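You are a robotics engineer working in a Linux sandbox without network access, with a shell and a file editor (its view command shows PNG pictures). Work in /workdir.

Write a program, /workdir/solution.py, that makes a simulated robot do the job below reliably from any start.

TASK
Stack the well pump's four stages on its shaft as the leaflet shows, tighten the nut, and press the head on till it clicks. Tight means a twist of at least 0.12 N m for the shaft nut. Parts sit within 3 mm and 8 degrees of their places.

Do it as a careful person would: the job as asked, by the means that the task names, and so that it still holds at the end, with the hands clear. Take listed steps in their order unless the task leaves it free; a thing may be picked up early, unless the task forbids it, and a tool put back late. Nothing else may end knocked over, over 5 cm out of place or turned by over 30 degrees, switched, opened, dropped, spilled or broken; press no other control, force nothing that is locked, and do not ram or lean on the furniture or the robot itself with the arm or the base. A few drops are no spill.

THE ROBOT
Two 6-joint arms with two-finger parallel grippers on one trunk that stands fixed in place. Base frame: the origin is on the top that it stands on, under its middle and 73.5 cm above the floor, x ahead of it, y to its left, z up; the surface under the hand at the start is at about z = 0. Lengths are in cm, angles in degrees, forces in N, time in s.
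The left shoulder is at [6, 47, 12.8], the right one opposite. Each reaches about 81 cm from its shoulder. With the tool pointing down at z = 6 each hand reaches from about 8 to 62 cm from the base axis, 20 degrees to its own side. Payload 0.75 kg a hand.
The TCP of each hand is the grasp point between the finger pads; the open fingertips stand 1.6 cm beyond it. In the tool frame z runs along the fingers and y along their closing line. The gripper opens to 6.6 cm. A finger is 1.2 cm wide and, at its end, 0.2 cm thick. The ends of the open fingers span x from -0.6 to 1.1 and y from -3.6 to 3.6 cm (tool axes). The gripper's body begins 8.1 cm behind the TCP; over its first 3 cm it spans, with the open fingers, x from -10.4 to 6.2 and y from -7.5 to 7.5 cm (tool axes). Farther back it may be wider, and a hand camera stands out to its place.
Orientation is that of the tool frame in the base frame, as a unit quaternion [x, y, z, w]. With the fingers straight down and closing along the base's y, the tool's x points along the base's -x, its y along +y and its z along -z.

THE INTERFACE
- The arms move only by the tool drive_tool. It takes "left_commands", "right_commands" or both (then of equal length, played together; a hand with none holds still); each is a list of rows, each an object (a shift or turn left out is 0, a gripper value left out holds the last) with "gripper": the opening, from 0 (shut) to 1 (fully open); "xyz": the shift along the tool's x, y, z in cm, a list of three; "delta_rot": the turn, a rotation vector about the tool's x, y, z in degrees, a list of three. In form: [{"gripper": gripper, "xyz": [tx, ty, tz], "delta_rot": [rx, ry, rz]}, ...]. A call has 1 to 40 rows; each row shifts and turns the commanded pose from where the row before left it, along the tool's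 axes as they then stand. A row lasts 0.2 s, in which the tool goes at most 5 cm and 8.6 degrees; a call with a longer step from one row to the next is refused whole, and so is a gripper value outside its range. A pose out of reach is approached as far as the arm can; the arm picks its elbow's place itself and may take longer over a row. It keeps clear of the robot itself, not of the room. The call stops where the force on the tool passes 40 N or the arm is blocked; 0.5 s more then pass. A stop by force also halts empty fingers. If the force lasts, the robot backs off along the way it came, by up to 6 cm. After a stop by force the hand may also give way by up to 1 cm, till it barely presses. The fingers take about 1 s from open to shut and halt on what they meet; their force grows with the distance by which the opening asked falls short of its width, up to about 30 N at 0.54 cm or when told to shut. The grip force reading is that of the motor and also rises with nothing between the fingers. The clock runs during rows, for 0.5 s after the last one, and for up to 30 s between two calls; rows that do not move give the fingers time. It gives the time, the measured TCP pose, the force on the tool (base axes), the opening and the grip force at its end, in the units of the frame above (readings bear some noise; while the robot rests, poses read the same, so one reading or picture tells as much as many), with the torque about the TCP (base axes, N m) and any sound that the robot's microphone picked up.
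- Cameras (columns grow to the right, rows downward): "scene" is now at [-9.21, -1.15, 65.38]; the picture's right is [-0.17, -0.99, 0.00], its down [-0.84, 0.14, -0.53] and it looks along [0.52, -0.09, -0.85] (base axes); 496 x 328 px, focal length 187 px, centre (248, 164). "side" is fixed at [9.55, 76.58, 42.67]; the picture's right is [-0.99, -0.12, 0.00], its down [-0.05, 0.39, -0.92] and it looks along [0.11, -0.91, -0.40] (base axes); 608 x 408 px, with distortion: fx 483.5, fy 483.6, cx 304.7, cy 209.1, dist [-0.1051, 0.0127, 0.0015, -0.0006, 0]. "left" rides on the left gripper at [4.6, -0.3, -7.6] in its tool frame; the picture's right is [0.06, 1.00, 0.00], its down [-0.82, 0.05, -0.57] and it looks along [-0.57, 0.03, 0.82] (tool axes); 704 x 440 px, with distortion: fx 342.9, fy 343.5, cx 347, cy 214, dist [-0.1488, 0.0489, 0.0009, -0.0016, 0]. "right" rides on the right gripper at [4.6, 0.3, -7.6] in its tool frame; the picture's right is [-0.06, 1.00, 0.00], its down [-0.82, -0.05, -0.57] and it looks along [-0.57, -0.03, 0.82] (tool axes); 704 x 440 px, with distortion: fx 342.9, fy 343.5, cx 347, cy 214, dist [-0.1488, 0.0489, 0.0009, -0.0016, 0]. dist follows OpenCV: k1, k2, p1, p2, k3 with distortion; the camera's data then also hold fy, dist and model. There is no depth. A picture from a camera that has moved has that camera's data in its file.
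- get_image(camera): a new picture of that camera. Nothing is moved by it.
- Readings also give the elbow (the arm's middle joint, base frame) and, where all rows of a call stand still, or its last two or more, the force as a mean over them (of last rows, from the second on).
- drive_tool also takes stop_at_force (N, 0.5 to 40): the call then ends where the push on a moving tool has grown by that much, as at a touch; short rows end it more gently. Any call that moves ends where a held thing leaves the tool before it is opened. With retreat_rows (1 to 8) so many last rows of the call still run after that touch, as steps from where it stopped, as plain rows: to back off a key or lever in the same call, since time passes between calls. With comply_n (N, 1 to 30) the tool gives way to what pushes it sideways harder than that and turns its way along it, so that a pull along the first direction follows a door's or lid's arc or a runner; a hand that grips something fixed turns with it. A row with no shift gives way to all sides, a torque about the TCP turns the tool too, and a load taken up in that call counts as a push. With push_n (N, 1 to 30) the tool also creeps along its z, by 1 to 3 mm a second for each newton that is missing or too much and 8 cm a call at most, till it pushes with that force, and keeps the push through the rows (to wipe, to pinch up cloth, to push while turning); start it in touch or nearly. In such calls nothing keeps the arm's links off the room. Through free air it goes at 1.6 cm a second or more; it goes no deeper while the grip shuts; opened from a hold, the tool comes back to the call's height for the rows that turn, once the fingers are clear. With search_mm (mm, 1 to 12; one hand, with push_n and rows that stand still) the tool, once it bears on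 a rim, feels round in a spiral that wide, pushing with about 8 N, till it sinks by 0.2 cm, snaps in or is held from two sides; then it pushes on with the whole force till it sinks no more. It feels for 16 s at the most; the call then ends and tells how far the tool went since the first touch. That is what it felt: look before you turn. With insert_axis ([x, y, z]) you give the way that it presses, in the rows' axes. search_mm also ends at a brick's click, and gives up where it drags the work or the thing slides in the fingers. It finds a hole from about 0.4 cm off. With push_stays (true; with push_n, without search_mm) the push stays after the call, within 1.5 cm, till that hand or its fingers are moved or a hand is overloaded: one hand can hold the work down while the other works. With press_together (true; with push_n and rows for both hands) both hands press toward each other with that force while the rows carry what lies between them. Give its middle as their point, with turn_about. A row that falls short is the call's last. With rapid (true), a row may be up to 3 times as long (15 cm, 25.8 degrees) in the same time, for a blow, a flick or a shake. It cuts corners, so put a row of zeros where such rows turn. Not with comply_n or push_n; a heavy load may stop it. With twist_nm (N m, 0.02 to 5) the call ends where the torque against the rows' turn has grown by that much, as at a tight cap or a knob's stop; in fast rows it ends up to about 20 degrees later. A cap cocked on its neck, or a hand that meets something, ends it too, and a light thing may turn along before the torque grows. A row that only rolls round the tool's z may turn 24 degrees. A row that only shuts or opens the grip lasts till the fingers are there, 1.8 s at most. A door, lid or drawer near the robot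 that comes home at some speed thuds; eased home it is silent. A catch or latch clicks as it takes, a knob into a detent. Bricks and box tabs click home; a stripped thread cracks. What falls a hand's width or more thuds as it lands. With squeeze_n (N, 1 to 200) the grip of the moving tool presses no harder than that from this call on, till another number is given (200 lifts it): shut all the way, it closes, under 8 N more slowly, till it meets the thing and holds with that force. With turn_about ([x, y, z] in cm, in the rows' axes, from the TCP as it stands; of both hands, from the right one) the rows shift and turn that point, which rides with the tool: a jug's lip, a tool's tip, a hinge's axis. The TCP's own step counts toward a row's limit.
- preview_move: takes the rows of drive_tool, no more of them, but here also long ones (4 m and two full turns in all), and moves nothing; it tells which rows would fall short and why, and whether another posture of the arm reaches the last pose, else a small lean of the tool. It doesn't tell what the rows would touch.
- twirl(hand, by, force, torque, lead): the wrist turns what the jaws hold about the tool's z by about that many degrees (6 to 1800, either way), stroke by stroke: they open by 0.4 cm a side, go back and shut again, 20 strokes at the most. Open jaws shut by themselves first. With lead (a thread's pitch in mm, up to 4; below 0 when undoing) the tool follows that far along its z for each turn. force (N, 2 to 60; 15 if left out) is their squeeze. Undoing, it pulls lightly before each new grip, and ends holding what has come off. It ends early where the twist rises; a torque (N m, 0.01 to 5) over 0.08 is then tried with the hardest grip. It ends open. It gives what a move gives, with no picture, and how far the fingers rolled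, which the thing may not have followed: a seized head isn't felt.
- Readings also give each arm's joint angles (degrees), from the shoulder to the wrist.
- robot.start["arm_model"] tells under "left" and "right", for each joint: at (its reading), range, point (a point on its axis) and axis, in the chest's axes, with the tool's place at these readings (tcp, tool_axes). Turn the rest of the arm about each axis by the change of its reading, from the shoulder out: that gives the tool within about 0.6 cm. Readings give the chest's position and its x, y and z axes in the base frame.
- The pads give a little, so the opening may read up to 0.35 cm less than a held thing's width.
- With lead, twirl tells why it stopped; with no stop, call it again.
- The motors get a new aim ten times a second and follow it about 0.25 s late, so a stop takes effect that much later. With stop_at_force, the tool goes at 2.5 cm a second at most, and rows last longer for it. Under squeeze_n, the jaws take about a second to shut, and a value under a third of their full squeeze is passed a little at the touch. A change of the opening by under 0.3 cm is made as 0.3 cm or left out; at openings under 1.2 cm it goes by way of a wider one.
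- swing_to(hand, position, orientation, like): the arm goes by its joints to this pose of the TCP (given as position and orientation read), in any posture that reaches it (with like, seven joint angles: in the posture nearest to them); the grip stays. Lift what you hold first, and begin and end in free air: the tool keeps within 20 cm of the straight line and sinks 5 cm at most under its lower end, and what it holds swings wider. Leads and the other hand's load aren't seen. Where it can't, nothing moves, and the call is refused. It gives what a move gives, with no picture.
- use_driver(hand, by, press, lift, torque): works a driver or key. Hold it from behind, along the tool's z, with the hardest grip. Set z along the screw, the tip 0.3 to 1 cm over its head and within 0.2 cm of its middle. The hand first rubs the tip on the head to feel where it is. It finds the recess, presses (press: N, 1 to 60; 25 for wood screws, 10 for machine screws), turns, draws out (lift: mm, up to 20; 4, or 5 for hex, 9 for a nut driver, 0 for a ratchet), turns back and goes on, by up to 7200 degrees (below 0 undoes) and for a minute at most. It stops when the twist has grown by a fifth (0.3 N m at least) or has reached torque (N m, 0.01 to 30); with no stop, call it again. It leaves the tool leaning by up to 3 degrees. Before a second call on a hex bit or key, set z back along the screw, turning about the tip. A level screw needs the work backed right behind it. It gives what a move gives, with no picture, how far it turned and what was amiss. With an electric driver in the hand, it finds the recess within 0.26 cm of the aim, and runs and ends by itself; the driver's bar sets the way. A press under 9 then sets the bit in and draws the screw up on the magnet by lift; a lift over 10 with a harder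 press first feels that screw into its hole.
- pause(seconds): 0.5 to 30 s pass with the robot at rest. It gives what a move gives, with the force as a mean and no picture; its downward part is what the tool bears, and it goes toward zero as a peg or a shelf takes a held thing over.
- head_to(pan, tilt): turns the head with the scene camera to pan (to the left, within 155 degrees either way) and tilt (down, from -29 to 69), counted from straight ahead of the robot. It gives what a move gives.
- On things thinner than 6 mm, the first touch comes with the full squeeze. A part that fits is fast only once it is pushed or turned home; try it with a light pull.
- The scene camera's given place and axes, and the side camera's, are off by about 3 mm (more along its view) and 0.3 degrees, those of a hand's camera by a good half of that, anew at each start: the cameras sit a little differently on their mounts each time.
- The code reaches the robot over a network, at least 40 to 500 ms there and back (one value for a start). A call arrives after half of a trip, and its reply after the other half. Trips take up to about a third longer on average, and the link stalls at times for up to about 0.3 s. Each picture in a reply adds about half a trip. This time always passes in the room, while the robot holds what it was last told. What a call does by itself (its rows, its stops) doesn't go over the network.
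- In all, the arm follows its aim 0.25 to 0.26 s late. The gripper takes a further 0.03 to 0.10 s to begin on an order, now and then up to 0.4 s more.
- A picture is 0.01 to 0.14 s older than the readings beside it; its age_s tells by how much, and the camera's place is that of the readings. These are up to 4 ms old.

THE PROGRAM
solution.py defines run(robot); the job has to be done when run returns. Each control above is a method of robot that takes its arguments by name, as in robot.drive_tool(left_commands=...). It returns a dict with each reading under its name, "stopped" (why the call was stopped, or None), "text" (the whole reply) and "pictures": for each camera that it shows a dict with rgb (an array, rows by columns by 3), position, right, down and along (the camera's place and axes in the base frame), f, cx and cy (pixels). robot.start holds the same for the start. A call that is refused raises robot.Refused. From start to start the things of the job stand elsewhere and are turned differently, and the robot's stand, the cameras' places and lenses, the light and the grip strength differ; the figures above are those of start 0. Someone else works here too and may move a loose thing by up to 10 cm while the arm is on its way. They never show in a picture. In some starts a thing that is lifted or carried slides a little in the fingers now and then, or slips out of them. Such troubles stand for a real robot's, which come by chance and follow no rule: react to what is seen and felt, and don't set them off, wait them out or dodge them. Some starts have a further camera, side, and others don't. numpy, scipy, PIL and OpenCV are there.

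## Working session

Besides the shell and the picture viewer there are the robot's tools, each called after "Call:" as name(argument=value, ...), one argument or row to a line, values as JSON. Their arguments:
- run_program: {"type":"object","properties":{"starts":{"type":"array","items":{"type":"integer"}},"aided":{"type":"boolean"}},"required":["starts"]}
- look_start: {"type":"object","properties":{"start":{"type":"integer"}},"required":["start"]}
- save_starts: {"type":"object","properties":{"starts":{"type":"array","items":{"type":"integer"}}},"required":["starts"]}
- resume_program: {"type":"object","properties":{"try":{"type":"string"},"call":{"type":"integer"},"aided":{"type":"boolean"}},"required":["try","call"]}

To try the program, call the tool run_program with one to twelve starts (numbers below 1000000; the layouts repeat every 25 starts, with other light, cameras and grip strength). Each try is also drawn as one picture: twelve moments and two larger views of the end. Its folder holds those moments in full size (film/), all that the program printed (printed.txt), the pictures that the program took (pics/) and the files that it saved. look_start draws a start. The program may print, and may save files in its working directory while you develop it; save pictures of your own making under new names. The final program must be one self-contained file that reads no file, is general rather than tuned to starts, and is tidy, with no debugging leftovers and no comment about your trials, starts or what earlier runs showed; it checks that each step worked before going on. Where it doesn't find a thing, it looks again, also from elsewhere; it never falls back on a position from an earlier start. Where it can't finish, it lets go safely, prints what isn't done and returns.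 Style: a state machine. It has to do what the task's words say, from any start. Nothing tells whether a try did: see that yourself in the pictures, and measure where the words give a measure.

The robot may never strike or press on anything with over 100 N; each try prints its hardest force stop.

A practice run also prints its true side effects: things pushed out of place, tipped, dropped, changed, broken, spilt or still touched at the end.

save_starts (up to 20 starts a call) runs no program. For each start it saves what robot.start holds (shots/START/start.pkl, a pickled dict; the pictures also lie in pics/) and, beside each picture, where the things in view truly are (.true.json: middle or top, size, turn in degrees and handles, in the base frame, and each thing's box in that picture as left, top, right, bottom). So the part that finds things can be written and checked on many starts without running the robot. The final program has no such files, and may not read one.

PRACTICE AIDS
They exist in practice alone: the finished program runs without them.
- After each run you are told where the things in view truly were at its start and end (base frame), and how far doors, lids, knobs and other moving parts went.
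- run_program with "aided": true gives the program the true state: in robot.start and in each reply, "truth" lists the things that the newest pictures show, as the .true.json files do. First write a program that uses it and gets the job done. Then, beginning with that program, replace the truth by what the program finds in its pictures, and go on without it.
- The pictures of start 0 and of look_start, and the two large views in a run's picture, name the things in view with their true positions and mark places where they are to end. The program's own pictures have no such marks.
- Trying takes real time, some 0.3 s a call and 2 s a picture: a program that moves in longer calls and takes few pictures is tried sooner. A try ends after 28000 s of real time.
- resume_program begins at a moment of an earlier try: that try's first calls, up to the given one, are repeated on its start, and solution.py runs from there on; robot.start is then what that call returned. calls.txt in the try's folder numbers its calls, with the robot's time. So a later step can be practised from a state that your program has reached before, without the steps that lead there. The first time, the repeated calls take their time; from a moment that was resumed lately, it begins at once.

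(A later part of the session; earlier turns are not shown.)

Call:
run_program(
  starts=[414,422,406,419,401,402,405,409,411,413,417,421],
)

```text
start 414: the program ran to its end; ended at 1162 s after 565 calls; force stops 0; side effects: none; picture: runs/034_start414/film.png
truly, at the start (base frame, cm): stage impeller middle [25.2, -1.0, 2.4], turned -90.0 degrees; steel spacer middle [48.2, -22.3, 1.8], turned 106.0 degrees; stage diffuser middle [16.5, -12.0, 2.1], turned 50.0 degrees; stage impeller middle [25.2, 8.2, 2.4], turned -78.0 degrees; steel spacer middle [40.5, 4.3, 1.8], turned 102.0 degrees; stage diffuser middle [16.4, -34.6, 2.1], turned -156.0 degrees; stage impeller middle [34.4, -1.0, 2.4], turned -66.0 degrees; steel spacer middle [53.4, 2.9, 0.8], turned 90.0 degrees; stage diffuser middle [37.5, -26.5, 2.6], turned -178.0 degrees; stage impeller middle [34.4, 8.2, 2.4], turned -54.0 degrees; steel spacer middle [35.7, 20.6, 1.8], turned -42.0 degrees; stage diffuser middle [35.9, -38.2, 2.6], turned 150.0 degrees; bronze bush middle [16.5, 13.6, 0.9], turned -81.0 degrees; bearing spider middle [49.5, -30.4, 2.5], turned 101.0 degrees; shaft washer middle [32.2, 16.5, 2.1], turned -90.0 degrees; discharge head middle [36.1, -49.0, 3.3], turned 27.0 degrees
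truly, at the end (base frame, cm): stage impeller middle [35.3, -14.9, 13.5], turned -90.0 degrees; steel spacer middle [35.4, -14.9, 9.9], turned 120.0 degrees; stage diffuser middle [35.4, -14.9, 11.3], turned -8.0 degrees; stage impeller middle [35.4, -14.9, 8.7], turned -90.0 degrees; steel spacer middle [35.4, -14.9, 7.5], turned 90.0 degrees; stage diffuser middle [35.4, -14.9, 13.7], turned 41.0 degrees; stage impeller middle [35.4, -14.9, 11.1], turned -90.0 degrees; steel spacer middle [35.4, -14.9, 14.6], turned -49.0 degrees; stage diffuser middle [35.4, -14.9, 6.6], turned -149.0 degrees; stage impeller middle [35.3, -14.9, 6.3], turned -90.0 degrees; steel spacer middle [35.4, -14.9, 12.3], turned -148.0 degrees; stage diffuser middle [35.4, -14.9, 9.0], turned 177.0 degrees; bronze bush middle [35.4, -14.9, 16.0], turned -119.0 degrees; bearing spider middle [35.4, -14.9, 16.0], turned 118.0 degrees; shaft washer middle [35.3, -14.9, 16.9], turned -124.0 degrees; discharge head middle [35.3, -15.0, 18.9], turned 90.0 degrees
END done 16 real 2347 ['13spi/carry: the right arm was stopped: stopped in row 5 (right hand): the held thi']

start 422: the program ran to its end; ended at 1085 s after 553 calls; force stops 0; side effects: none; picture: runs/034_start422/film.png
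truly, at the start (base frame, cm): stage impeller middle [25.2, -1.0, 2.4], turned -90.0 degrees; steel spacer middle [50.9, -10.5, 1.8], turned 96.0 degrees; stage diffuser middle [15.9, -36.4, 2.0], turned 165.0 degrees; stage impeller middle [25.2, 8.2, 2.4], turned -78.0 degrees; steel spacer middle [50.4, -14.7, 1.8], turned -169.0 degrees; stage diffuser middle [25.2, -38.2, 2.6], turned -90.0 degrees; stage impeller middle [34.4, -1.0, 2.4], turned -66.0 degrees; steel spacer middle [51.0, -5.0, 1.8], turned -9.0 degrees; stage diffuser middle [36.2, -28.0, 2.6], turned -115.0 degrees; stage impeller middle [34.4, 8.2, 2.4], turned -54.0 degrees; steel spacer middle [34.3, 19.9, 1.8], turned -155.0 degrees; stage diffuser middle [49.1, -38.8, 2.6], turned 172.0 degrees; bronze bush middle [16.4, 19.1, 0.8], turned -133.0 degrees; bearing spider middle [44.7, -29.5, 2.5], turned -90.0 degrees; shaft washer middle [32.2, 16.5, 2.1], turned -90.0 degrees; shaft nut middle [24.6, -46.4, 2.0], turned -165.0 degrees
truly, at the end (base frame, cm): stage impeller middle [35.3, -14.9, 13.5], turned -90.0 degrees; steel spacer middle [35.3, -15.0, 7.5], turned 96.0 degrees; stage diffuser middle [35.3, -14.9, 13.7], turned 91.0 degrees; stage impeller middle [35.3, -14.9, 8.7], turned -90.0 degrees; steel spacer middle [35.3, -14.9, 9.9], turned -153.0 degrees; stage diffuser middle [35.3, -14.9, 11.3], turned -73.0 degrees; stage impeller middle [35.3, -14.9, 11.1], turned -90.0 degrees; steel spacer middle [35.3, -14.9, 12.3], turned -7.0 degrees; stage diffuser middle [35.3, -14.9, 9.0], turned -101.0 degrees; stage impeller middle [35.3, -14.9, 6.3], turned -89.0 degrees; steel spacer middle [35.3, -14.9, 14.6], turned -179.0 degrees; stage diffuser middle [35.3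, -14.9, 6.6], turned 154.0 degrees; bronze bush middle [35.3, -14.9, 16.0], turned -159.0 degrees; bearing spider middle [35.3, -14.9, 16.0], turned -81.0 degrees; shaft washer middle [35.3, -15.0, 16.9], turned -124.0 degrees; shaft nut middle [35.3, -14.9, 17.8], turned 138.0 degrees
END done 16 real 2235 []

start 406: the program ran to its end; ended at 1035 s after 526 calls; force stops 0; side effects: none; picture: runs/034_start406/film.png
truly, at the start (base frame, cm): stage impeller middle [25.2, 19.0, 2.4], turned -90.0 degrees; steel spacer middle [51.0, -1.0, 1.8], turned -87.0 degrees; stage diffuser middle [14.8, -4.9, 1.4], turned 124.0 degrees; stage impeller middle [25.2, 28.2, 2.4], turned -78.0 degrees; steel spacer middle [48.1, 12.3, 1.8], turned -126.0 degrees; stage diffuser middle [25.5, -32.9, 2.6], turned 53.0 degrees; stage impeller middle [34.4, 19.0, 2.4], turned -66.0 degrees; steel spacer middle [47.4, 22.7, 1.8], turned -65.0 degrees; stage diffuser middle [35.7, -32.5, 2.6], turned 117.0 degrees; stage impeller middle [34.4, 28.2, 2.4], turned -54.0 degrees; steel spacer middle [39.8, 43.1, 1.8], turned -153.0 degrees; stage diffuser middle [34.5, -10.1, 2.6], turned 15.0 degrees; bronze bush middle [19.5, 43.7, 2.0], turned 163.0 degrees; bearing spider middle [45.5, -4.0, 2.5], turned -93.0 degrees; shaft washer middle [32.2, 36.5, 2.1], turned -90.0 degrees; shaft nut middle [19.8, 3.5, 2.0], turned -175.0 degrees
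truly, at the end (base frame, cm): stage impeller middle [35.2, 5.0, 6.3], turned -91.0 degrees; steel spacer middle [35.2, 4.9, 14.6], turned -86.0 degrees; stage diffuser middle [35.2, 4.9, 9.0], turned -175.0 degrees; stage impeller middle [35.2, 4.9, 13.4], turned -91.0 degrees; steel spacer middle [35.2, 5.0, 7.5], turned -128.0 degrees; stage diffuser middle [35.2, 4.9, 11.4], turned 52.0 degrees; stage impeller middle [35.2, 5.0, 8.7], turned -92.0 degrees; steel spacer middle [35.2, 4.9, 9.8], turned -96.0 degrees; stage diffuser middle [35.2, 5.0, 13.8], turned -147.0 degrees; stage impeller middle [35.2, 4.9, 11.0], turned -91.0 degrees; steel spacer middle [35.2, 4.9, 12.2], turned 148.0 degrees; stage diffuser middle [35.2, 4.9, 6.6], turned -11.0 degrees; bronze bush middle [35.2, 5.0, 16.0], turned -112.0 degrees; bearing spider middle [35.2, 5.0, 16.1], turned -77.0 degrees; shaft washer middle [35.2, 4.9, 16.8], turned -133.0 degrees; shaft nut middle [35.2, 5.0, 17.7], turned 171.0 degrees
END done 16 real 2137 []

start 419: the program ran to its end; ended at 1089 s after 566 calls; force stops 0; side effects: none; picture: runs/034_start419/film.png
truly, at the start (base frame, cm): stage impeller middle [25.2, 19.0, 2.4], turned -90.0 degrees; steel spacer middle [49.0, -2.3, 1.8], turned 42.0 degrees; stage diffuser middle [16.9, 10.6, 2.1], turned 139.0 degrees; stage impeller middle [25.2, 28.2, 2.4], turned -78.0 degrees; steel spacer middle [45.2, 15.4, 1.8], turned -119.0 degrees; stage diffuser middle [22.1, -8.4, 2.6], turned 121.0 degrees; stage impeller middle [34.4, 19.0, 2.4], turned -66.0 degrees; steel spacer middle [50.9, 2.9, 1.8], turned 35.0 degrees; stage diffuser middle [36.1, -7.5, 2.6], turned 8.0 degrees; stage impeller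 middle [34.4, 28.2, 2.4], turned -54.0 degrees; steel spacer middle [38.8, 34.5, 1.8], turned 35.0 degrees; stage diffuser middle [35.3, -22.3, 2.6], turned -54.0 degrees; bronze bush middle [15.7, 30.0, 0.8], turned -175.0 degrees; bearing spider middle [44.7, -9.5, 2.5], turned -90.0 degrees; shaft washer middle [32.2, 36.5, 2.1], turned -90.0 degrees; shaft nut middle [22.7, 0.8, 2.0], turned 74.0 degrees
truly, at the end (base frame, cm): stage impeller middle [35.3, 5.0, 6.3], turned -90.0 degrees; steel spacer middle [35.3, 5.0, 14.6], turned 14.0 degrees; stage diffuser middle [35.3, 4.9, 6.6], turned 80.0 degrees; stage impeller middle [35.3, 5.0, 11.0], turned -93.0 degrees; steel spacer middle [35.3, 4.9, 7.5], turned -120.0 degrees; stage diffuser middle [35.3, 4.9, 9.0], turned 134.0 degrees; stage impeller middle [35.3, 4.9, 8.7], turned -90.0 degrees; steel spacer middle [35.3, 5.0, 12.2], turned 16.0 degrees; stage diffuser middle [35.3, 5.0, 11.3], turned 0.0 degrees; stage impeller middle [35.3, 5.0, 13.4], turned -95.0 degrees; steel spacer middle [35.3, 4.9, 9.8], turned -12.0 degrees; stage diffuser middle [35.3, 5.0, 13.7], turned -72.0 degrees; bronze bush middle [35.3, 5.0, 15.9], turned -30.0 degrees; bearing spider middle [35.3, 4.9, 16.0], turned -76.0 degrees; shaft washer middle [35.3, 4.9, 16.8], turned -139.0 degrees; shaft nut middle [35.3, 5.0, 17.7], turned 9.0 degrees
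END done 16 real 2393 ['12bus/inspect: it is not where it was']

start 401: the program ran to its end; ended at 1323 s after 604 calls; force stops 0; side effects: none; picture: runs/034_start401/film.png
truly, at the start (base frame, cm): stage impeller middle [25.2, 4.0, 2.4], turned -90.0 degrees; steel spacer middle [47.9, 8.3, 1.8], turned 35.0 degrees; stage diffuser middle [19.8, -6.2, 2.6], turned -144.0 degrees; stage impeller middle [25.2, 13.2, 2.4], turned -78.0 degrees; steel spacer middle [47.0, -4.8, 1.8], turned -32.0 degrees; stage diffuser middle [21.2, -18.0, 2.6], turned -123.0 degrees; stage impeller middle [34.4, 4.0, 2.4], turned -66.0 degrees; steel spacer middle [52.6, -1.3, 0.6], turned 108.0 degrees; stage diffuser middle [40.9, -43.2, 2.6], turned -86.0 degrees; stage impeller middle [34.4, 13.2, 2.4], turned -54.0 degrees; steel spacer middle [52.8, 17.1, 0.6], turned 108.0 degrees; stage diffuser middle [31.2, -48.1, 2.6], turned -94.0 degrees; bronze bush middle [15.0, 25.1, 0.8], turned 120.0 degrees; bearing spider middle [46.1, -11.8, 2.5], turned -120.0 degrees; shaft washer middle [32.2, 21.5, 2.1], turned -90.0 degrees; shaft nut middle [29.0, -20.9, 2.0], turned -43.0 degrees
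truly, at the end (base frame, cm): stage impeller middle [35.3, -9.9, 13.4], turned -89.0 degrees; steel spacer middle [35.3, -9.9, 9.8], turned -29.0 degrees; stage diffuser middle [35.2, -9.9, 6.6], turned -158.0 degrees; stage impeller middle [35.3, -9.9, 8.7], turned -90.0 degrees; steel spacer middle [35.2, -9.9, 7.5], turned -46.0 degrees; stage diffuser middle [35.3, -9.9, 11.4], turned -141.0 degrees; stage impeller middle [35.3, -9.9, 11.0], turned -89.0 degrees; stage diffuser middle [35.3, -9.9, 9.0], turned -53.0 degrees; stage impeller middle [35.3, -9.9, 6.3], turned -91.0 degrees; steel spacer middle [35.2, -9.9, 12.2], turned 47.0 degrees; stage diffuser middle [31.2, -48.1, 2.6], turned -94.0 degrees; bronze bush middle [15.0, 25.1, 0.8], turned 120.0 degrees; bearing spider middle [46.1, -11.8, 2.5], turned -120.0 degrees; shaft washer middle [32.2, 21.5, 2.1], turned -90.0 degrees; shaft nut middle [29.0, -20.9, 2.0], turned -43.0 degrees; discharge head middle [42.8, -32.4, 3.3], turned 89.0 degrees
END done 10 real 1848 ['4spa/inspect: it is not where it was', '8dif/inspect: it is not where it was', '10spa/inspect: it is not where it was', '10spa/inspect: this arm cannot take it', '10spa/inspect: this arm cannot take it', '10spa/choose: it cannot be reached', '10spa/inspect: it is not where it was', '10spa/choose:

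start 402: the program ran to its end; ended at 1159 s after 565 calls; force stops 0; side effects: none; picture: runs/034_start402/film.png
truly, at the start (base frame, cm): stage impeller middle [25.2, 4.0, 2.4], turned -90.0 degrees; steel spacer middle [44.1, -7.8, 1.8], turned -15.0 degrees; stage diffuser middle [15.6, -30.4, 1.4], turned -164.0 degrees; stage impeller middle [25.2, 13.2, 2.4], turned -78.0 degrees; steel spacer middle [49.5, -6.5, 1.8], turned 88.0 degrees; stage diffuser middle [24.0, -14.8, 2.6], turned 126.0 degrees; stage impeller middle [34.4, 4.0, 2.4], turned -66.0 degrees; steel spacer middle [53.5, -3.3, 0.8], turned -93.0 degrees; stage diffuser middle [34.1, -29.0, 2.6], turned -127.0 degrees; stage impeller middle [34.4, 13.2, 2.4], turned -54.0 degrees; steel spacer middle [41.4, 18.9, 1.8], turned -109.0 degrees; stage diffuser middle [37.9, -43.1, 2.6], turned -57.0 degrees; bronze bush middle [20.3, 26.4, 2.0], turned 48.0 degrees; bearing spider middle [48.6, -17.4, 2.5], turned 49.0 degrees; shaft washer middle [32.2, 21.5, 2.1], turned -90.0 degrees; shaft nut middle [25.3, -27.2, 2.0], turned -115.0 degrees
truly, at the end (base frame, cm): stage impeller middle [35.3, -9.9, 8.7], turned -90.0 degrees; steel spacer middle [35.2, -9.9, 7.5], turned -74.0 degrees; stage diffuser middle [35.3, -9.9, 13.7], turned -88.0 degrees; stage impeller middle [35.3, -9.9, 6.3], turned -90.0 degrees; steel spacer middle [35.3, -9.9, 9.8], turned 89.0 degrees; stage diffuser middle [35.3, -9.9, 6.6], turned 138.0 degrees; stage impeller middle [35.3, -9.9, 11.0], turned -91.0 degrees; steel spacer middle [35.3, -9.9, 14.6], turned -159.0 degrees; stage diffuser middle [35.3, -9.9, 9.0], turned -110.0 degrees; stage impeller middle [35.3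, -9.9, 13.4], turned -95.0 degrees; steel spacer middle [35.3, -9.9, 12.2], turned -171.0 degrees; stage diffuser middle [35.3, -9.9, 11.3], turned -18.0 degrees; bronze bush middle [35.3, -9.9, 16.0], turned 7.0 degrees; bearing spider middle [35.3, -10.0, 16.0], turned 44.0 degrees; shaft washer middle [35.2, -9.9, 16.8], turned -144.0 degrees; shaft nut middle [35.3, -9.9, 17.7], turned -157.0 degrees
END done 16 real 2708 ['13spi/carry: the right arm was stopped: stopped in row 6 (right hand): the held thi']

start 405: the program ran to its end; ended at 1123 s after 570 calls; force stops 0; side effects: none; picture: runs/034_start405/film.png
truly, at the start (base frame, cm): stage impeller middle [25.2, 4.0, 2.4], turned -90.0 degrees; steel spacer middle [47.8, -8.1, 1.8], turned -123.0 degrees; stage diffuser middle [15.9, -32.8, 2.0], turned -40.0 degrees; stage impeller middle [25.2, 13.2, 2.4], turned -78.0 degrees; steel spacer middle [48.4, -1.2, 1.8], turned -116.0 degrees; stage diffuser middle [25.4, -49.8, 2.6], turned -133.0 degrees; stage impeller middle [34.4, 4.0, 2.4], turned -66.0 degrees; steel spacer middle [51.2, 4.8, 1.8], turned -33.0 degrees; stage diffuser middle [32.1, -22.4, 2.6], turned -31.0 degrees; stage impeller middle [34.4, 13.2, 2.4], turned -54.0 degrees; steel spacer middle [39.1, 23.8, 1.8], turned 50.0 degrees; stage diffuser middle [48.7, -39.8, 2.6], turned -133.0 degrees; bronze bush middle [15.8, 22.7, 0.8], turned 130.0 degrees; bearing spider middle [46.9, -28.2, 2.5], turned 95.0 degrees; shaft washer middle [32.2, 21.5, 2.1], turned -90.0 degrees; shaft nut middle [22.8, -16.4, 2.0], turned 19.0 degrees
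truly, at the end (base frame, cm): stage impeller middle [35.3, -9.9, 13.4], turned -97.0 degrees; steel spacer middle [35.4, -9.9, 9.8], turned -121.0 degrees; stage diffuser middle [35.3, -9.9, 13.8], turned -53.0 degrees; stage impeller middle [35.3, -9.9, 8.7], turned -89.0 degrees; steel spacer middle [35.3, -9.9, 7.5], turned -120.0 degrees; stage diffuser middle [35.4, -9.9, 11.4], turned -72.0 degrees; stage impeller middle [35.3, -9.9, 11.0], turned -88.0 degrees; steel spacer middle [35.3, -9.9, 12.2], turned -42.0 degrees; stage diffuser middle [35.4, -9.9, 9.0], turned -32.0 degrees; stage impeller middle [35.3, -9.9, 6.3], turned -90.0 degrees; steel spacer middle [35.3, -9.9, 14.6], turned -15.0 degrees; stage diffuser middle [35.4, -9.9, 6.6], turned -147.0 degrees; bronze bush middle [35.3, -9.9, 16.0], turned 89.0 degrees; bearing spider middle [35.3, -9.9, 16.1], turned 124.0 degrees; shaft washer middle [35.3, -9.9, 16.8], turned -136.0 degrees; shaft nut middle [35.3, -9.9, 17.7], turned -20.0 degrees
END done 16 real 2689 []

start 409: the program ran to its end; ended at 1277 s after 541 calls; force stops 0; side effects: none; picture: runs/034_start409/film.png
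truly, at the start (base frame, cm): stage impeller middle [25.2, 4.0, 2.4], turned -90.0 degrees; steel spacer middle [46.9, 3.5, 1.8], turned -63.0 degrees; stage diffuser middle [24.7, -6.3, 2.6], turned -19.0 degrees; stage impeller middle [25.2, 13.2, 2.4], turned -78.0 degrees; steel spacer middle [53.6, -5.6, 0.8], turned -93.0 degrees; stage diffuser middle [19.9, -18.6, 2.6], turned 44.0 degrees; stage impeller middle [34.4, 4.0, 2.4], turned -66.0 degrees; steel spacer middle [48.8, -0.6, 1.8], turned 151.0 degrees; stage diffuser middle [35.1, -26.7, 2.6], turned 138.0 degrees; stage impeller middle [34.4, 13.2, 2.4], turned -54.0 degrees; steel spacer middle [50.2, 22.7, 1.8], turned 171.0 degrees; stage diffuser middle [34.4, -50.0, 2.6], turned 131.0 degrees; bronze bush middle [27.1, 29.4, 2.0], turned -6.0 degrees; bearing spider middle [47.0, -17.4, 2.5], turned -28.0 degrees; shaft washer middle [32.2, 21.5, 2.1], turned -90.0 degrees; shaft nut middle [27.9, -45.0, 2.0], turned 17.0 degrees
truly, at the end (base frame, cm): stage impeller middle [35.3, -9.9, 13.4], turned -89.0 degrees; steel spacer middle [35.3, -9.9, 9.8], turned -60.0 degrees; stage diffuser middle [35.3, -9.9, 9.0], turned -64.0 degrees; stage impeller middle [35.3, -9.9, 8.7], turned -88.0 degrees; steel spacer middle [53.6, -5.6, 0.8], turned -93.0 degrees; stage diffuser middle [35.3, -9.9, 6.6], turned 57.0 degrees; stage impeller middle [35.2, -10.0, 11.0], turned -90.0 degrees; steel spacer middle [35.3, -10.0, 7.5], turned 149.0 degrees; stage diffuser middle [35.3, -9.9, 11.4], turned 157.0 degrees; stage impeller middle [35.2, -9.9, 6.3], turned -91.0 degrees; steel spacer middle [35.3, -9.9, 12.2], turned 176.0 degrees; stage diffuser middle [34.4, -50.0, 2.6], turned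 131.0 degrees; bronze bush middle [27.1, 29.4, 2.0], turned -6.0 degrees; bearing spider middle [47.0, -17.4, 2.5], turned -28.0 degrees; shaft washer middle [32.2, 21.5, 2.1], turned -90.0 degrees; shaft nut middle [27.9, -45.0, 2.0], turned 17.0 degrees
END done 10 real 1740 ['10spa/pick: the fingers met something beside it', '10spa/inspect: this arm cannot take it', '10spa/choose: it cannot be reached', '10spa/inspect: it is not where it was', '10spa/pick: the fingers missed it', '10spa/inspect: it is not where it was', '10spa/inspect: it is not where it was', '10spa/p

start 411: the program ran to its end; ended at 1121 s after 552 calls; force stops 0; side effects: none; picture: runs/034_start411/film.png
truly, at the start (base frame, cm): stage impeller middle [25.2, 14.0, 2.4], turned -90.0 degrees; steel spacer middle [48.4, 13.4, 1.8], turned 30.0 degrees; stage diffuser middle [16.8, -21.3, 2.1], turned 27.0 degrees; stage impeller middle [25.2, 23.2, 2.4], turned -78.0 degrees; steel spacer middle [46.7, 9.3, 1.8], turned -171.0 degrees; stage diffuser middle [15.8, -0.9, 2.0], turned -78.0 degrees; stage impeller middle [34.4, 14.0, 2.4], turned -66.0 degrees; steel spacer middle [48.8, 5.4, 1.8], turned -179.0 degrees; stage diffuser middle [37.5, -14.4, 2.6], turned 44.0 degrees; stage impeller middle [34.4, 23.2, 2.4], turned -54.0 degrees; steel spacer middle [50.3, 25.5, 1.8], turned -152.0 degrees; stage diffuser middle [34.4, -23.2, 2.6], turned -90.0 degrees; bronze bush middle [20.0, 31.9, 2.0], turned -55.0 degrees; bearing spider middle [46.9, -5.4, 2.5], turned 165.0 degrees; shaft washer middle [32.2, 31.5, 2.1], turned -90.0 degrees; shaft nut middle [26.2, -38.1, 2.0], turned -62.0 degrees
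truly, at the end (base frame, cm): stage impeller middle [35.4, -0.1, 6.3], turned -89.0 degrees; steel spacer middle [35.5, -0.1, 12.3], turned 11.0 degrees; stage diffuser middle [35.4, -0.2, 13.7], turned -33.0 degrees; stage impeller middle [35.4, -0.1, 13.5], turned -90.0 degrees; steel spacer middle [35.4, -0.1, 7.5], turned 159.0 degrees; stage diffuser middle [35.5, -0.1, 6.6], turned -138.0 degrees; stage impeller middle [35.4, -0.2, 8.7], turned -92.0 degrees; steel spacer middle [35.4, -0.1, 9.9], turned 170.0 degrees; stage diffuser middle [35.5, -0.1, 9.0], turned 48.0 degrees; stage impeller middle [35.4, -0.1, 11.1], turned -93.0 degrees; steel spacer middle [35.5, -0.1, 14.6], turned -179.0 degrees; stage diffuser middle [35.5, -0.1, 11.3], turned -76.0 degrees; bronze bush middle [35.4, -0.1, 16.0], turned -40.0 degrees; bearing spider middle [35.4, -0.2, 16.0], turned -133.0 degrees; shaft washer middle [35.5, -0.2, 16.9], turned -124.0 degrees; shaft nut middle [35.4, -0.1, 17.8], turned -146.0 degrees
END done 16 real 2382 ['13spi/inspect: it is not where it was']

start 413: the program ran to its end; ended at 1036 s after 540 calls; force stops 0; side effects: none; picture: runs/034_start413/film.png
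truly, at the start (base frame, cm): stage impeller middle [25.2, 14.0, 2.4], turned -90.0 degrees; steel spacer middle [42.1, 20.4, 1.8], turned -173.0 degrees; stage diffuser middle [24.0, -5.4, 2.6], turned 101.0 degrees; stage impeller middle [25.2, 23.2, 2.4], turned -78.0 degrees; steel spacer middle [47.5, 5.0, 1.8], turned -77.0 degrees; stage diffuser middle [16.1, -15.8, 2.0], turned -65.0 degrees; stage impeller middle [34.4, 14.0, 2.4], turned -66.0 degrees; steel spacer middle [51.2, 7.9, 1.8], turned 174.0 degrees; stage diffuser middle [43.6, -25.1, 2.6], turned -154.0 degrees; stage impeller middle [34.4, 23.2, 2.4], turned -54.0 degrees; steel spacer middle [31.3, 36.3, 1.8], turned 126.0 degrees; stage diffuser middle [34.4, -23.2, 2.6], turned -90.0 degrees; bronze bush middle [19.0, 25.5, 2.0], turned 21.0 degrees; bearing spider middle [47.3, -10.0, 2.5], turned -50.0 degrees; shaft washer middle [32.2, 31.5, 2.1], turned -90.0 degrees; shaft nut middle [23.7, -20.5, 2.0], turned 0.0 degrees
truly, at the end (base frame, cm): stage impeller middle [35.2, 0.0, 6.3], turned -91.0 degrees; steel spacer middle [35.3, 0.0, 9.9], turned 176.0 degrees; stage diffuser middle [35.3, 0.0, 9.0], turned 113.0 degrees; stage impeller middle [35.2, 0.0, 13.5], turned -89.0 degrees; steel spacer middle [35.2, 0.0, 7.5], turned -91.0 degrees; stage diffuser middle [35.3, -0.1, 6.6], turned -18.0 degrees; stage impeller middle [35.2, 0.0, 8.7], turned -88.0 degrees; steel spacer middle [35.2, 0.0, 14.6], turned 164.0 degrees; stage diffuser middle [35.3, 0.0, 11.3], turned -123.0 degrees; stage impeller middle [35.2, 0.0, 11.1], turned -91.0 degrees; steel spacer middle [35.2, 0.0, 12.3], turned 110.0 degrees; stage diffuser middle [35.3, 0.0, 13.7], turned -59.0 degrees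; bronze bush middle [35.2, 0.0, 16.0], turned 31.0 degrees; bearing spider middle [35.3, 0.0, 16.0], turned -39.0 degrees; shaft washer middle [35.2, -0.1, 16.9], turned -139.0 degrees; shaft nut middle [35.2, 0.0, 17.8], turned -86.0 degrees
END done 16 real 2118 []

start 417: the program ran to its end; ended at 1049 s after 552 calls; force stops 0; side effects: none; picture: runs/034_start417/film.png
truly, at the start (base frame, cm): stage impeller middle [25.2, 4.0, 2.4], turned -90.0 degrees; steel spacer middle [42.4, 5.4, 1.8], turned 76.0 degrees; stage diffuser middle [22.2, -24.5, 2.6], turned -15.0 degrees; stage impeller middle [25.2, 13.2, 2.4], turned -78.0 degrees; steel spacer middle [47.5, 8.8, 1.8], turned 75.0 degrees; stage diffuser middle [24.1, -15.0, 2.6], turned -36.0 degrees; stage impeller middle [34.4, 4.0, 2.4], turned -66.0 degrees; steel spacer middle [43.4, 9.8, 1.8], turned 151.0 degrees; stage diffuser middle [35.6, -22.8, 2.6], turned -40.0 degrees; stage impeller middle [34.4, 13.2, 2.4], turned -54.0 degrees; steel spacer middle [43.9, 21.1, 1.8], turned 31.0 degrees; stage diffuser middle [34.4, -33.2, 2.6], turned -90.0 degrees; bronze bush middle [20.8, 28.5, 2.0], turned 158.0 degrees; bearing spider middle [47.6, -5.5, 2.5], turned -152.0 degrees; shaft washer middle [32.2, 21.5, 2.1], turned -90.0 degrees; shaft nut middle [27.0, -46.9, 2.0], turned -139.0 degrees
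truly, at the end (base frame, cm): stage impeller middle [35.2, -9.9, 13.4], turned -98.0 degrees; steel spacer middle [35.3, -9.9, 7.5], turned 62.0 degrees; stage diffuser middle [35.3, -9.9, 9.0], turned 0.0 degrees; stage impeller middle [35.3, -9.9, 8.7], turned -89.0 degrees; steel spacer middle [35.3, -9.9, 12.2], turned 71.0 degrees; stage diffuser middle [35.3, -9.9, 6.6], turned -24.0 degrees; stage impeller middle [35.2, -9.9, 11.0], turned -92.0 degrees; steel spacer middle [35.3, -9.9, 9.8], turned 157.0 degrees; stage diffuser middle [35.3, -9.9, 11.3], turned -44.0 degrees; stage impeller middle [35.2, -9.9, 6.3], turned -90.0 degrees; steel spacer middle [35.3, -9.9, 14.6], turned -43.0 degrees; stage diffuser middle [35.3, -9.9, 13.7], turned -120.0 degrees; bronze bush middle [35.3, -9.9, 15.9], turned 68.0 degrees; bearing spider middle [35.3, -9.9, 16.0], turned -163.0 degrees; shaft washer middle [35.3, -10.0, 16.8], turned -147.0 degrees; shaft nut middle [35.2, -9.9, 17.7], turned 176.0 degrees
END done 16 real 2471 []

start 421: the program ran to its end; ended at 1247 s after 648 calls; force stops 0; side effects: none; picture: runs/034_start421/film.png
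truly, at the start (base frame, cm): stage impeller middle [25.2, 4.0, 2.4], turned -90.0 degrees; steel spacer middle [43.1, -5.5, 1.8], turned -116.0 degrees; stage diffuser middle [19.6, -9.6, 2.6], turned 72.0 degrees; stage impeller middle [25.2, 13.2, 2.4], turned -78.0 degrees; steel spacer middle [41.4, 5.3, 1.8], turned 158.0 degrees; stage diffuser middle [24.4, -47.9, 2.6], turned -77.0 degrees; stage impeller middle [34.4, 4.0, 2.4], turned -66.0 degrees; steel spacer middle [49.7, -20.1, 1.8], turned -89.0 degrees; stage diffuser middle [43.6, -45.2, 2.6], turned 139.0 degrees; stage impeller middle [34.4, 13.2, 2.4], turned -54.0 degrees; steel spacer middle [41.0, 13.7, 1.8], turned -135.0 degrees; stage diffuser middle [35.6, -28.2, 2.6], turned 70.0 degrees; bronze bush middle [22.6, 19.0, 2.0], turned -134.0 degrees; bearing spider middle [44.7, -24.5, 2.5], turned -90.0 degrees; shaft washer middle [32.2, 21.5, 2.1], turned -90.0 degrees; shaft nut middle [26.8, -15.6, 2.0], turned 157.0 degrees
truly, at the end (base frame, cm): stage impeller middle [35.3, -9.9, 13.5], turned -87.0 degrees; steel spacer middle [35.3, -9.9, 12.3], turned 153.0 degrees; stage diffuser middle [35.3, -9.9, 6.6], turned 88.0 degrees; stage impeller middle [35.3, -10.0, 8.7], turned -90.0 degrees; steel spacer middle [35.3, -10.0, 7.5], turned 156.0 degrees; stage diffuser middle [35.3, -10.0, 13.7], turned -11.0 degrees; stage impeller middle [35.3, -9.9, 11.1], turned -89.0 degrees; steel spacer middle [35.3, -9.9, 9.9], turned -60.0 degrees; stage diffuser middle [35.3, -9.9, 9.0], turned 174.0 degrees; stage impeller middle [35.3, -10.0, 6.3], turned -91.0 degrees; steel spacer middle [35.3, -9.9, 14.6], turned -147.0 degrees; stage diffuser middle [35.3, -9.9, 11.3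], turned 100.0 degrees; bronze bush middle [35.3, -9.9, 16.0], turned -163.0 degrees; bearing spider middle [35.3, -10.0, 16.0], turned -79.0 degrees; shaft washer middle [35.3, -10.0, 16.9], turned -123.0 degrees; shaft nut middle [35.3, -10.0, 17.8], turned 57.0 degrees
END done 16 real 2289 ['7spa/inspect: it is not where it was']
```

```bash
cd /workdir; for s in 401 409; do echo == $s; sed -n '/choose 10/,$p' runs/034_start$s/log.txt | cut -c1-230 | sed 's/imp([^)]*)[0-9.]* //g' | head -120; done
```

```text
== 401
[357] t=0 real=1116 choose 10
[357] t=0 real=1117 inspect 10
    examine spa(53.3,-0.5,0.6)0.41 -> 
Step 11, spacer: it is not where it was
   spacer right mid [53.36 -0.31  0.6 ] yaw -0 lean 0.1 sc 0.35 tooltilt 22
[359] t=0 real=1125 survey 10
    examine spaL(75.7,-33.3,0.8)0.53 -> 
    examine spaL(24.4,14.5,2.6)0.36 -> 
    examine spaL(40.7,69.2,0.8)0.34 -> spaL(42.5,69.9,0.8)0.52 spaL(41.0,70.5,0.8)0.50 
    spaL(42.5,69.9,0.8)0.52 spaL(41.0,70.5,0.8)0.50 dif(31.8,-46.9,2.3)0.73 hea(43.6,-31.6,3.1)0.72 spi(46.7,-10.9,2.4)0.71 bus(15.4,25.7,0.8)0.90 nut(29.6,-20.2,2.0)0.89 was(32.6,22.3,2.1)0.92 spaL(43.7,69.5,0.8)0.49 spaL(40.5,73
[442] t=0 real=1374 choose 10
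[442] t=0 real=1375 inspect 10
    examine spaL(41.0,70.5,0.8)0.50 -> spaL(41.2,71.0,0.8)0.55 spaL(42.5,69.9,0.8)0.52 
Step 11, spacer: this arm cannot take it
   spacer left mid [41.21 70.96  0.84] yaw 168 lean 90.0 sc 0.55 tooltilt -66
[444] t=0 real=1382 choose 10
[444] t=0 real=1383 inspect 10
    examine spaL(42.5,69.9,0.8)0.52 -> spaL(41.2,71.0,0.8)0.55 spaL(44.2,69.6,0.8)0.42 
    examine spaL(41.2,71.0,0.8)0.55 -> spaL(40.6,71.9,0.8)0.47 
Step 11, spacer: this arm cannot take it
   spacer left mid [40.57 71.85  0.79] yaw 88 lean 89.9 sc 0.47 tooltilt -66
[448] t=0 real=1399 choose 10
Step 11, spacer: it cannot be reached
[448] t=0 real=1400 survey 10
    examine spaL(40.5,73.4,0.8)0.60 -> spaL(40.5,73.5,0.8)0.45 
    examine spaL(52.1,70.0,0.8)0.60 -> 
    examine spaL(43.0,69.9,0.8)0.55 -> spaL(42.6,69.5,0.8)0.57 spaL(44.1,69.1,0.8)0.54 
    examine spaL(49.9,71.1,0.8)0.36 -> 
    spaL(42.6,69.5,0.8)0.57 spaL(44.1,69.1,0.8)0.54 spaL(40.5,73.5,0.8)0.45 dif(31.8,-46.9,2.3)0.73 hea(43.6,-31.6,3.1)0.72 spi(46.7,-10.9,2.4)0.71 bus(15.4,25.8,0.8)0.91 nut(29.6,-20.2,2.0)0.89 was(32.6,22.3,2.1)0.93 spaL(55.6,69
[498] t=0 real=1564 choose 10
[498] t=0 real=1565 inspect 10
    examine spaL(42.6,69.5,0.8)0.57 -> spaL(44.1,69.1,0.8)0.54 spaL(43.2,71.7,0.8)0.49 
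    examine spaL(44.1,69.1,0.8)0.54 -> 
Step 11, spacer: it is not where it was
   spacer left mid [43.98 70.14  0.8 ] yaw -123 lean 89.9 sc 0.07 tooltilt 66
[502] t=0 real=1577 survey 10
    spaL(43.2,71.7,0.8)0.49 spaL(40.5,73.5,0.8)0.45 dif(31.8,-46.9,2.3)0.73 hea(43.6,-31.6,3.1)0.72 spi(46.7,-10.9,2.4)0.71 bus(15.4,25.8,0.8)0.91 nut(29.6,-20.2,2.0)0.89 was(32.6,22.3,2.1)0.93 spaL(55.6,69.9,0.8)0.64 spaL(47.9,69
[502] t=0 real=1577 choose 10
Step 11, spacer: it cannot be reached
[502] t=0 real=1578 survey 10
    examine spaL(39.4,73.6,0.8)0.52 -> 
    examine spaL(45.4,69.8,0.8)0.66 -> spaL(43.6,70.9,0.8)0.57 
    examine spaL(47.7,69.3,0.8)0.47 -> 
    examine spa(46.1,71.4,0.6)0.35 -> 
    examine spaL(43.5,72.3,0.8)0.33 -> spaL(43.6,70.9,0.8)0.57 spaL(42.7,72.1,0.8)0.52 
    spaL(43.6,70.9,0.8)0.57 spaL(42.7,72.1,0.8)0.52 dif(31.8,-46.9,2.3)0.73 hea(43.6,-31.6,3.1)0.72 spi(46.7,-10.9,2.4)0.71 bus(15.4,25.8,0.8)0.91 nut(29.6,-20.2,2.0)0.89 was(32.6,22.3,2.1)0.93 spaL(47.7,69.5,0.8)0.63 spaL(51.4,70
[550] t=0 real=1693 choose 10
[550] t=0 real=1694 inspect 10
    examine spaL(43.6,70.9,0.8)0.57 -> spaL(44.6,70.7,0.8)0.55 spaL(42.7,72.1,0.8)0.52 
Step 11, spacer: this arm cannot take it
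   spacer left mid [44.62 70.74  0.8 ] yaw 103 lean 89.7 sc 0.55 tooltilt 59
[552] t=0 real=1701 choose 10
Step 11, spacer: it cannot be reached
[552] t=0 real=1702 survey 10
    examine spaL(49.5,69.5,0.8)0.64 -> spaL(50.0,69.6,0.8)0.61 spaL(49.6,68.4,0.8)0.50 
    examine spaL(43.0,69.4,0.8)0.61 -> spaL(44.6,69.5,0.8)0.61 spaL(43.3,68.3,0.8)0.51 
    examine spaL(42.2,70.6,0.8)0.54 -> spaL(43.3,68.3,0.8)0.51 
    examine spaL(52.4,72.4,0.8)0.43 -> spaL(52.2,72.3,0.8)0.66 
    spaL(52.2,72.3,0.8)0.66 spaL(50.0,69.6,0.8)0.61 spaL(44.6,69.5,0.8)0.61 spaL(43.3,68.3,0.8)0.51 spaL(49.6,68.4,0.8)0.50 dif(31.8,-46.9,2.3)0.73 hea(43.6,-31.6,3.1)0.72 spi(46.7,-10.9,2.4)0.71 bus(15.4,25.8,0.8)0.91 nut(29.6,-2
[592] t=0 real=1807 choose 10
[592] t=0 real=1810 inspect 10
    examine spaL(52.2,72.3,0.8)0.66 -> 
Step 11, spacer: it is not where it was
   spacer left mid [53.3  72.56  0.82] yaw 176 lean 89.4 sc 0.07 tooltilt -66
[594] t=0 real=1818 survey 10
    spaL(50.0,69.6,0.8)0.61 spaL(44.6,69.5,0.8)0.61 spaL(43.3,68.3,0.8)0.51 spaL(49.6,68.4,0.8)0.50 dif(31.8,-46.9,2.3)0.73 hea(43.6,-31.6,3.1)0.72 spi(46.7,-10.9,2.4)0.71 bus(15.4,25.8,0.8)0.91 nut(29.6,-20.2,2.0)0.89 was(32.6,22
[594] t=0 real=1818 choose 10
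[594] t=0 real=1819 inspect 10
    examine spaL(44.6,69.5,0.8)0.61 -> spaL(43.3,68.3,0.8)0.51 
   spacer left mid [43.29 68.34  0.81] yaw 180 lean 89.7 sc 0.51 tooltilt 52
[596] t=0 real=1829 pick 10
Step 11, spacer: the fingers missed it
   open 0.0 force 25.4 pad in part [-0.   -0.28  0.6 ]
[600] t=1314 real=1838 give_up 10
Not done: spacer, diffuser, bush, spider, washer, nut, head.
END done 10 real 1848 ['4spa/inspect: it is not where it was', '8dif/inspect: it is not where it was', '10spa/inspect: it is not where it was', '10spa/inspect: this arm cannot take it', '10spa/inspect: this arm cannot take it', '1
== 409
[346] t=0 real=1126 choose 10
[346] t=0 real=1127 inspect 10
    examine spaL(53.6,-5.3,0.8)0.44 -> spaL(53.7,-5.3,0.7)0.37 
   spacer right mid [53.68 -5.27  0.72] yaw 88 lean 89.7 sc 0.37 tooltilt -59
[348] t=0 real=1134 pick 10
Step 11, spacer: the fingers met something beside it
   open 2.7 force 0.0 pad in part [-0.   0.3  0.6]
[353] t=775 real=1149 recover 10
[357] t=782 real=1167 survey 10
    examine spaL(53.7,-5.4,0.8)0.38 -> spaL(52.2,-6.2,2.0)0.41 
    nut(27.8,-44.7,2.0)0.66 spaL(52.2,-6.2,2.0)0.41 dif(34.4,-49.8,2.5)0.67 hea(32.2,-35.4,3.1)0.66 spi(47.2,-17.3,2.4)0.62 bus(27.5,29.8,2.0)0.85 was(32.5,21.8,2.1)0.92 looks 30
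[363] t=0 real=1191 choose 10
[363] t=0 real=1192 inspect 10
    examine spaL(52.2,-6.2,2.0)0.41 -> spaL(53.4,-5.3,0.8)0.51 spaL(53.0,-6.7,0.8)0.37 
Step 11, spacer: this arm cannot take it
   spacer right mid [53.42 -5.29  0.85] yaw -93 lean 89.9 sc 0.51 tooltilt -66
[365] t=0 real=1201 choose 10
Step 11, spacer: it cannot be reached
[365] t=0 real=1202 survey 10
    examine spaL(53.7,-5.8,0.8)0.40 -> 
    examine spaL(24.5,12.7,2.6)0.38 -> 
    examine spaL(25.0,14.6,2.6)0.36 -> 
    examine spaL(33.5,5.0,2.6)0.42 -> 
    examine spaL(33.0,3.1,2.0)0.36 -> 
    examine spaL(45.2,68.4,0.8)0.51 -> spaL(43.2,69.5,0.8)0.57 spaL(44.8,69.2,0.8)0.56 
    examine spaL(46.9,68.2,0.8)0.40 -> spaL(44.8,69.2,0.8)0.56 spaL(48.4,68.7,0.8)0.37 
    nut(27.8,-44.7,2.0)0.66 spaL(43.2,69.5,0.8)0.57 spaL(44.8,69.2,0.8)0.56 spaL(48.4,68.7,0.8)0.37 dif(34.4,-49.8,2.5)0.74 spi(47.1,-17.2,2.5)0.70 hea(32.2,-35.4,3.1)0.66 bus(27.5,29.8,2.0)0.85 was(32.5,21.8,2.1)0.92 spaL(51.9,69
[462] t=0 real=1507 choose 10
[462] t=0 real=1508 inspect 10
    examine spaL(48.4,68.7,0.8)0.37 -> 
Step 11, spacer: it is not where it was
   spacer left mid [47.72 69.17  0.81] yaw 177 lean 89.7 sc 0.22 tooltilt 52
[464] t=0 real=1518 survey 10
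    nut(27.8,-44.7,2.0)0.66 spaL(43.2,69.5,0.8)0.57 spaL(44.8,69.2,0.8)0.56 dif(34.4,-49.8,2.5)0.74 spi(47.1,-17.2,2.5)0.70 hea(32.2,-35.4,3.1)0.66 bus(27.5,29.8,2.0)0.85 was(32.5,21.8,2.1)0.92 spaL(51.9,69.9,0.8)0.61 spaL(41.6,73
[464] t=0 real=1518 choose 10
[464] t=0 real=1519 inspect 10
    examine spaL(43.2,69.5,0.8)0.57 -> spaL(44.8,69.2,0.8)0.56 spaL(43.0,69.1,0.8)0.39 
    examine spaL(44.8,69.2,0.8)0.56 -> spaL(43.0,69.1,0.8)0.39 
    examine spaL(43.0,69.1,0.8)0.39 -> spaL(42.1,70.4,0.8)0.47 spaL(44.5,68.8,0.8)0.39 
   spacer left mid [42.1  70.4   0.79] yaw 99 lean 90.0 sc 0.47 tooltilt 66
[470] t=0 real=1547 pick 10
Step 11, spacer: the fingers missed it
   open 0.0 force 23.4 pad in part [-0.   -0.32  0.6 ]
[475] t=1092 real=1561 recover 10
[479] t=1099 real=1566 survey 10
    nut(27.8,-44.7,2.0)0.66 spaL(44.5,68.8,0.8)0.39 dif(34.4,-49.8,2.5)0.74 spi(47.1,-17.2,2.5)0.70 hea(32.2,-35.4,3.1)0.66 bus(27.5,29.8,2.0)0.85 was(32.5,21.8,2.1)0.92 spaL(51.9,69.9,0.8)0.61 spaL(41.6,73.0,0.8)0.60 spaL(35.1,78
[479] t=1099 real=1566 choose 10
[479] t=1099 real=1567 inspect 10
    examine spaL(44.5,68.8,0.8)0.39 -> spaL(44.3,70.6,0.8)0.54 spaL(45.8,70.6,0.8)0.54 
    examine spaL(44.3,70.6,0.8)0.54 -> spaL(45.8,70.6,0.8)0.54 
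    examine spaL(45.8,70.6,0.8)0.54 -> 
Step 11, spacer: it is not where it was
   spacer left mid [45.68 69.65  0.78] yaw -139 lean 89.7 sc 0.07 tooltilt 59
[485] t=0 real=1585 survey 10
    examine spaL(48.3,69.1,0.8)0.62 -> spaL(50.4,68.8,0.8)0.46 spaL(48.9,68.8,0.8)0.41 
    examine spaL(51.9,69.9,0.8)0.61 -> spaL(51.6,68.8,0.8)0.61 
    examine spaL(41.6,73.0,0.8)0.60 -> 
    examine spaL(35.1,78.4,0.8)0.51 -> 
    examine spaL(36.0,82.1,0.8)0.45 -> 
    nut(27.8,-44.7,2.0)0.66 spaL(51.6,68.8,0.8)0.61 spaL(48.9,68.8,0.8)0.41 dif(34.4,-49.8,2.5)0.74 spi(47.1,-17.2,2.5)0.70 hea(32.2,-35.4,3.1)0.66 bus(27.5,29.8,2.0)0.85 was(32.5,21.8,2.1)0.92 spaL(47.0,70.7,0.8)0.69 spaL(55.6,71
[497] t=0 real=1615 choose 10
[497] t=0 real=1616 inspect 10
    examine spaL(51.6,68.8,0.8)0.61 -> spaL(50.4,69.0,0.8)0.58 
    examine spaL(50.4,69.0,0.8)0.58 -> spaL(48.9,68.8,0.8)0.41 
    examine spaL(48.9,68.8,0.8)0.41 -> 
Step 11, spacer: it is not where it was
   spacer left mid [48.74 68.98  0.75] yaw -177 lean 89.8 sc 0.14 tooltilt -66
[503] t=0 real=1636 survey 10
    examine spaL(47.0,70.7,0.8)0.69 -> spaL(45.1,69.8,0.8)0.57 spaL(46.8,69.5,0.8)0.54 
    examine spaL(55.6,71.3,0.8)0.64 -> 
    examine spaL(53.1,70.7,0.8)0.63 -> 
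    nut(27.8,-44.7,2.0)0.66 spaL(45.1,69.8,0.8)0.57 spaL(46.8,69.5,0.8)0.54 dif(34.4,-49.8,2.5)0.74 spi(47.1,-17.2,2.5)0.70 hea(32.2,-35.4,3.1)0.66 bus(27.5,29.8,2.0)0.85 was(32.5,21.8,2.1)0.92 spaL(60.1,70.3,0.8)0.70 spaL(54.1,69
[511] t=0 real=1656 choose 10
[511] t=0 real=1657 inspect 10
    examine spaL(46.8,69.5,0.8)0.54 -> spaL(48.4,70.5,0.8)0.60 spaL(45.1,69.8,0.8)0.57 spaL(47.0,70.1,0.8)0.56 
    examine spaL(48.4,70.5,0.8)0.60 -> spaL(47.0,70.1,0.8)0.56 
   spacer left mid [47.05 70.08  0.8 ] yaw 142 lean 89.6 sc 0.56 tooltilt 59
[515] t=0 real=1669 pick 10
Step 11, spacer: the fingers missed it
   open 0.0 force 23.4 pad in part [ 0.  -0.3  0.6]
[519] t=1205 real=1675 recover 10
[523] t=1212 real=1680 survey 10
    nut(27.8,-44.7,2.0)0.66 spaL(45.1,69.8,0.8)0.57 dif(34.4,-49.8,2.5)0.74 spi(47.1,-17.2,2.5)0.70 hea(32.2,-35.4,3.1)0.66 bus(27.5,29.8,2.0)0.85 was(32.5,21.8,2.1)0.92 spaL(60.1,70.3,0.8)0.70 spaL(39.2,72.8,0.8)0.64 spaL(54.1,69
[523] t=1212 real=1680 choose 10
[523] t=1212 real=1681 inspect 10
    examine spaL(45.1,69.8,0.8)0.57 -> spaL(44.8,71.2,0.8)0.52 spaL(44.5,68.6,0.8)0.41 
    examine spaL(44.8,71.2,0.8)0.52 -> spaL(46.8,71.8,0.8)0.60 
    examine spaL(46.8,71.8,0.8)0.60 -> 
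Step 11, spacer: it is not where it was
   spacer left mid [46.89 71.82  0.81] yaw -171 lean 89.1 sc 0.09 tooltilt -66
[529] t=0 real=1699 survey 10
    nut(27.8,-44.7,2.0)0.66 spaL(44.5,68.6,0.8)0.41 dif(34.4,-49.8,2.5)0.74 spi(47.1,-17.2,2.5)0.70 hea(32.2,-35.4,3.1)0.66 bus(27.5,29.8,2.0)0.85 was(32.5,21.8,2.1)0.92 spaL(60.1,70.3,0.8)0.70 spaL(50.1,69.5,0.8)0.66 spaL(39.2,72
[529] t=0 real=1699 choose 10
[529] t=0 real=1699 inspect 10
    examine spaL(44.5,68.6,0.8)0.41 -> spaL(45.0,69.0,0.8)0.62 
    examine spaL(45.0,69.0,0.8)0.62 -> spaL(46.7,69.2,0.8)0.65 spaL(44.0,70.6,0.8)0.49 
    examine spaL(46.7,69.2,0.8)0.65 -> spaL(48.0,69.6,0.8)0.58 spaL(45.9,69.9,0.8)0.57 
   spacer left mid [47.99 69.6   0.8 ] yaw 85 lean 89.5 sc 0.58 tooltilt -66
[537] t=0 real=1729 pick 10
Step 11, spacer: a pose is out of the left arm's reach
   open 6.6 force 0.1 pad in part [-0.   -0.32  0.6 ]
[537] t=0 real=1729 give_up 10
Not done: spacer, diffuser, bush, spider, washer, nut, head.
END done 10 real 1740 ['10spa/pick: the fingers met something beside it', '10spa/inspect: this arm cannot take it', '10spa/choose: it cannot be reached', '10spa/inspect: it is not where it was', '10spa/pick: the fingers missed it'
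```

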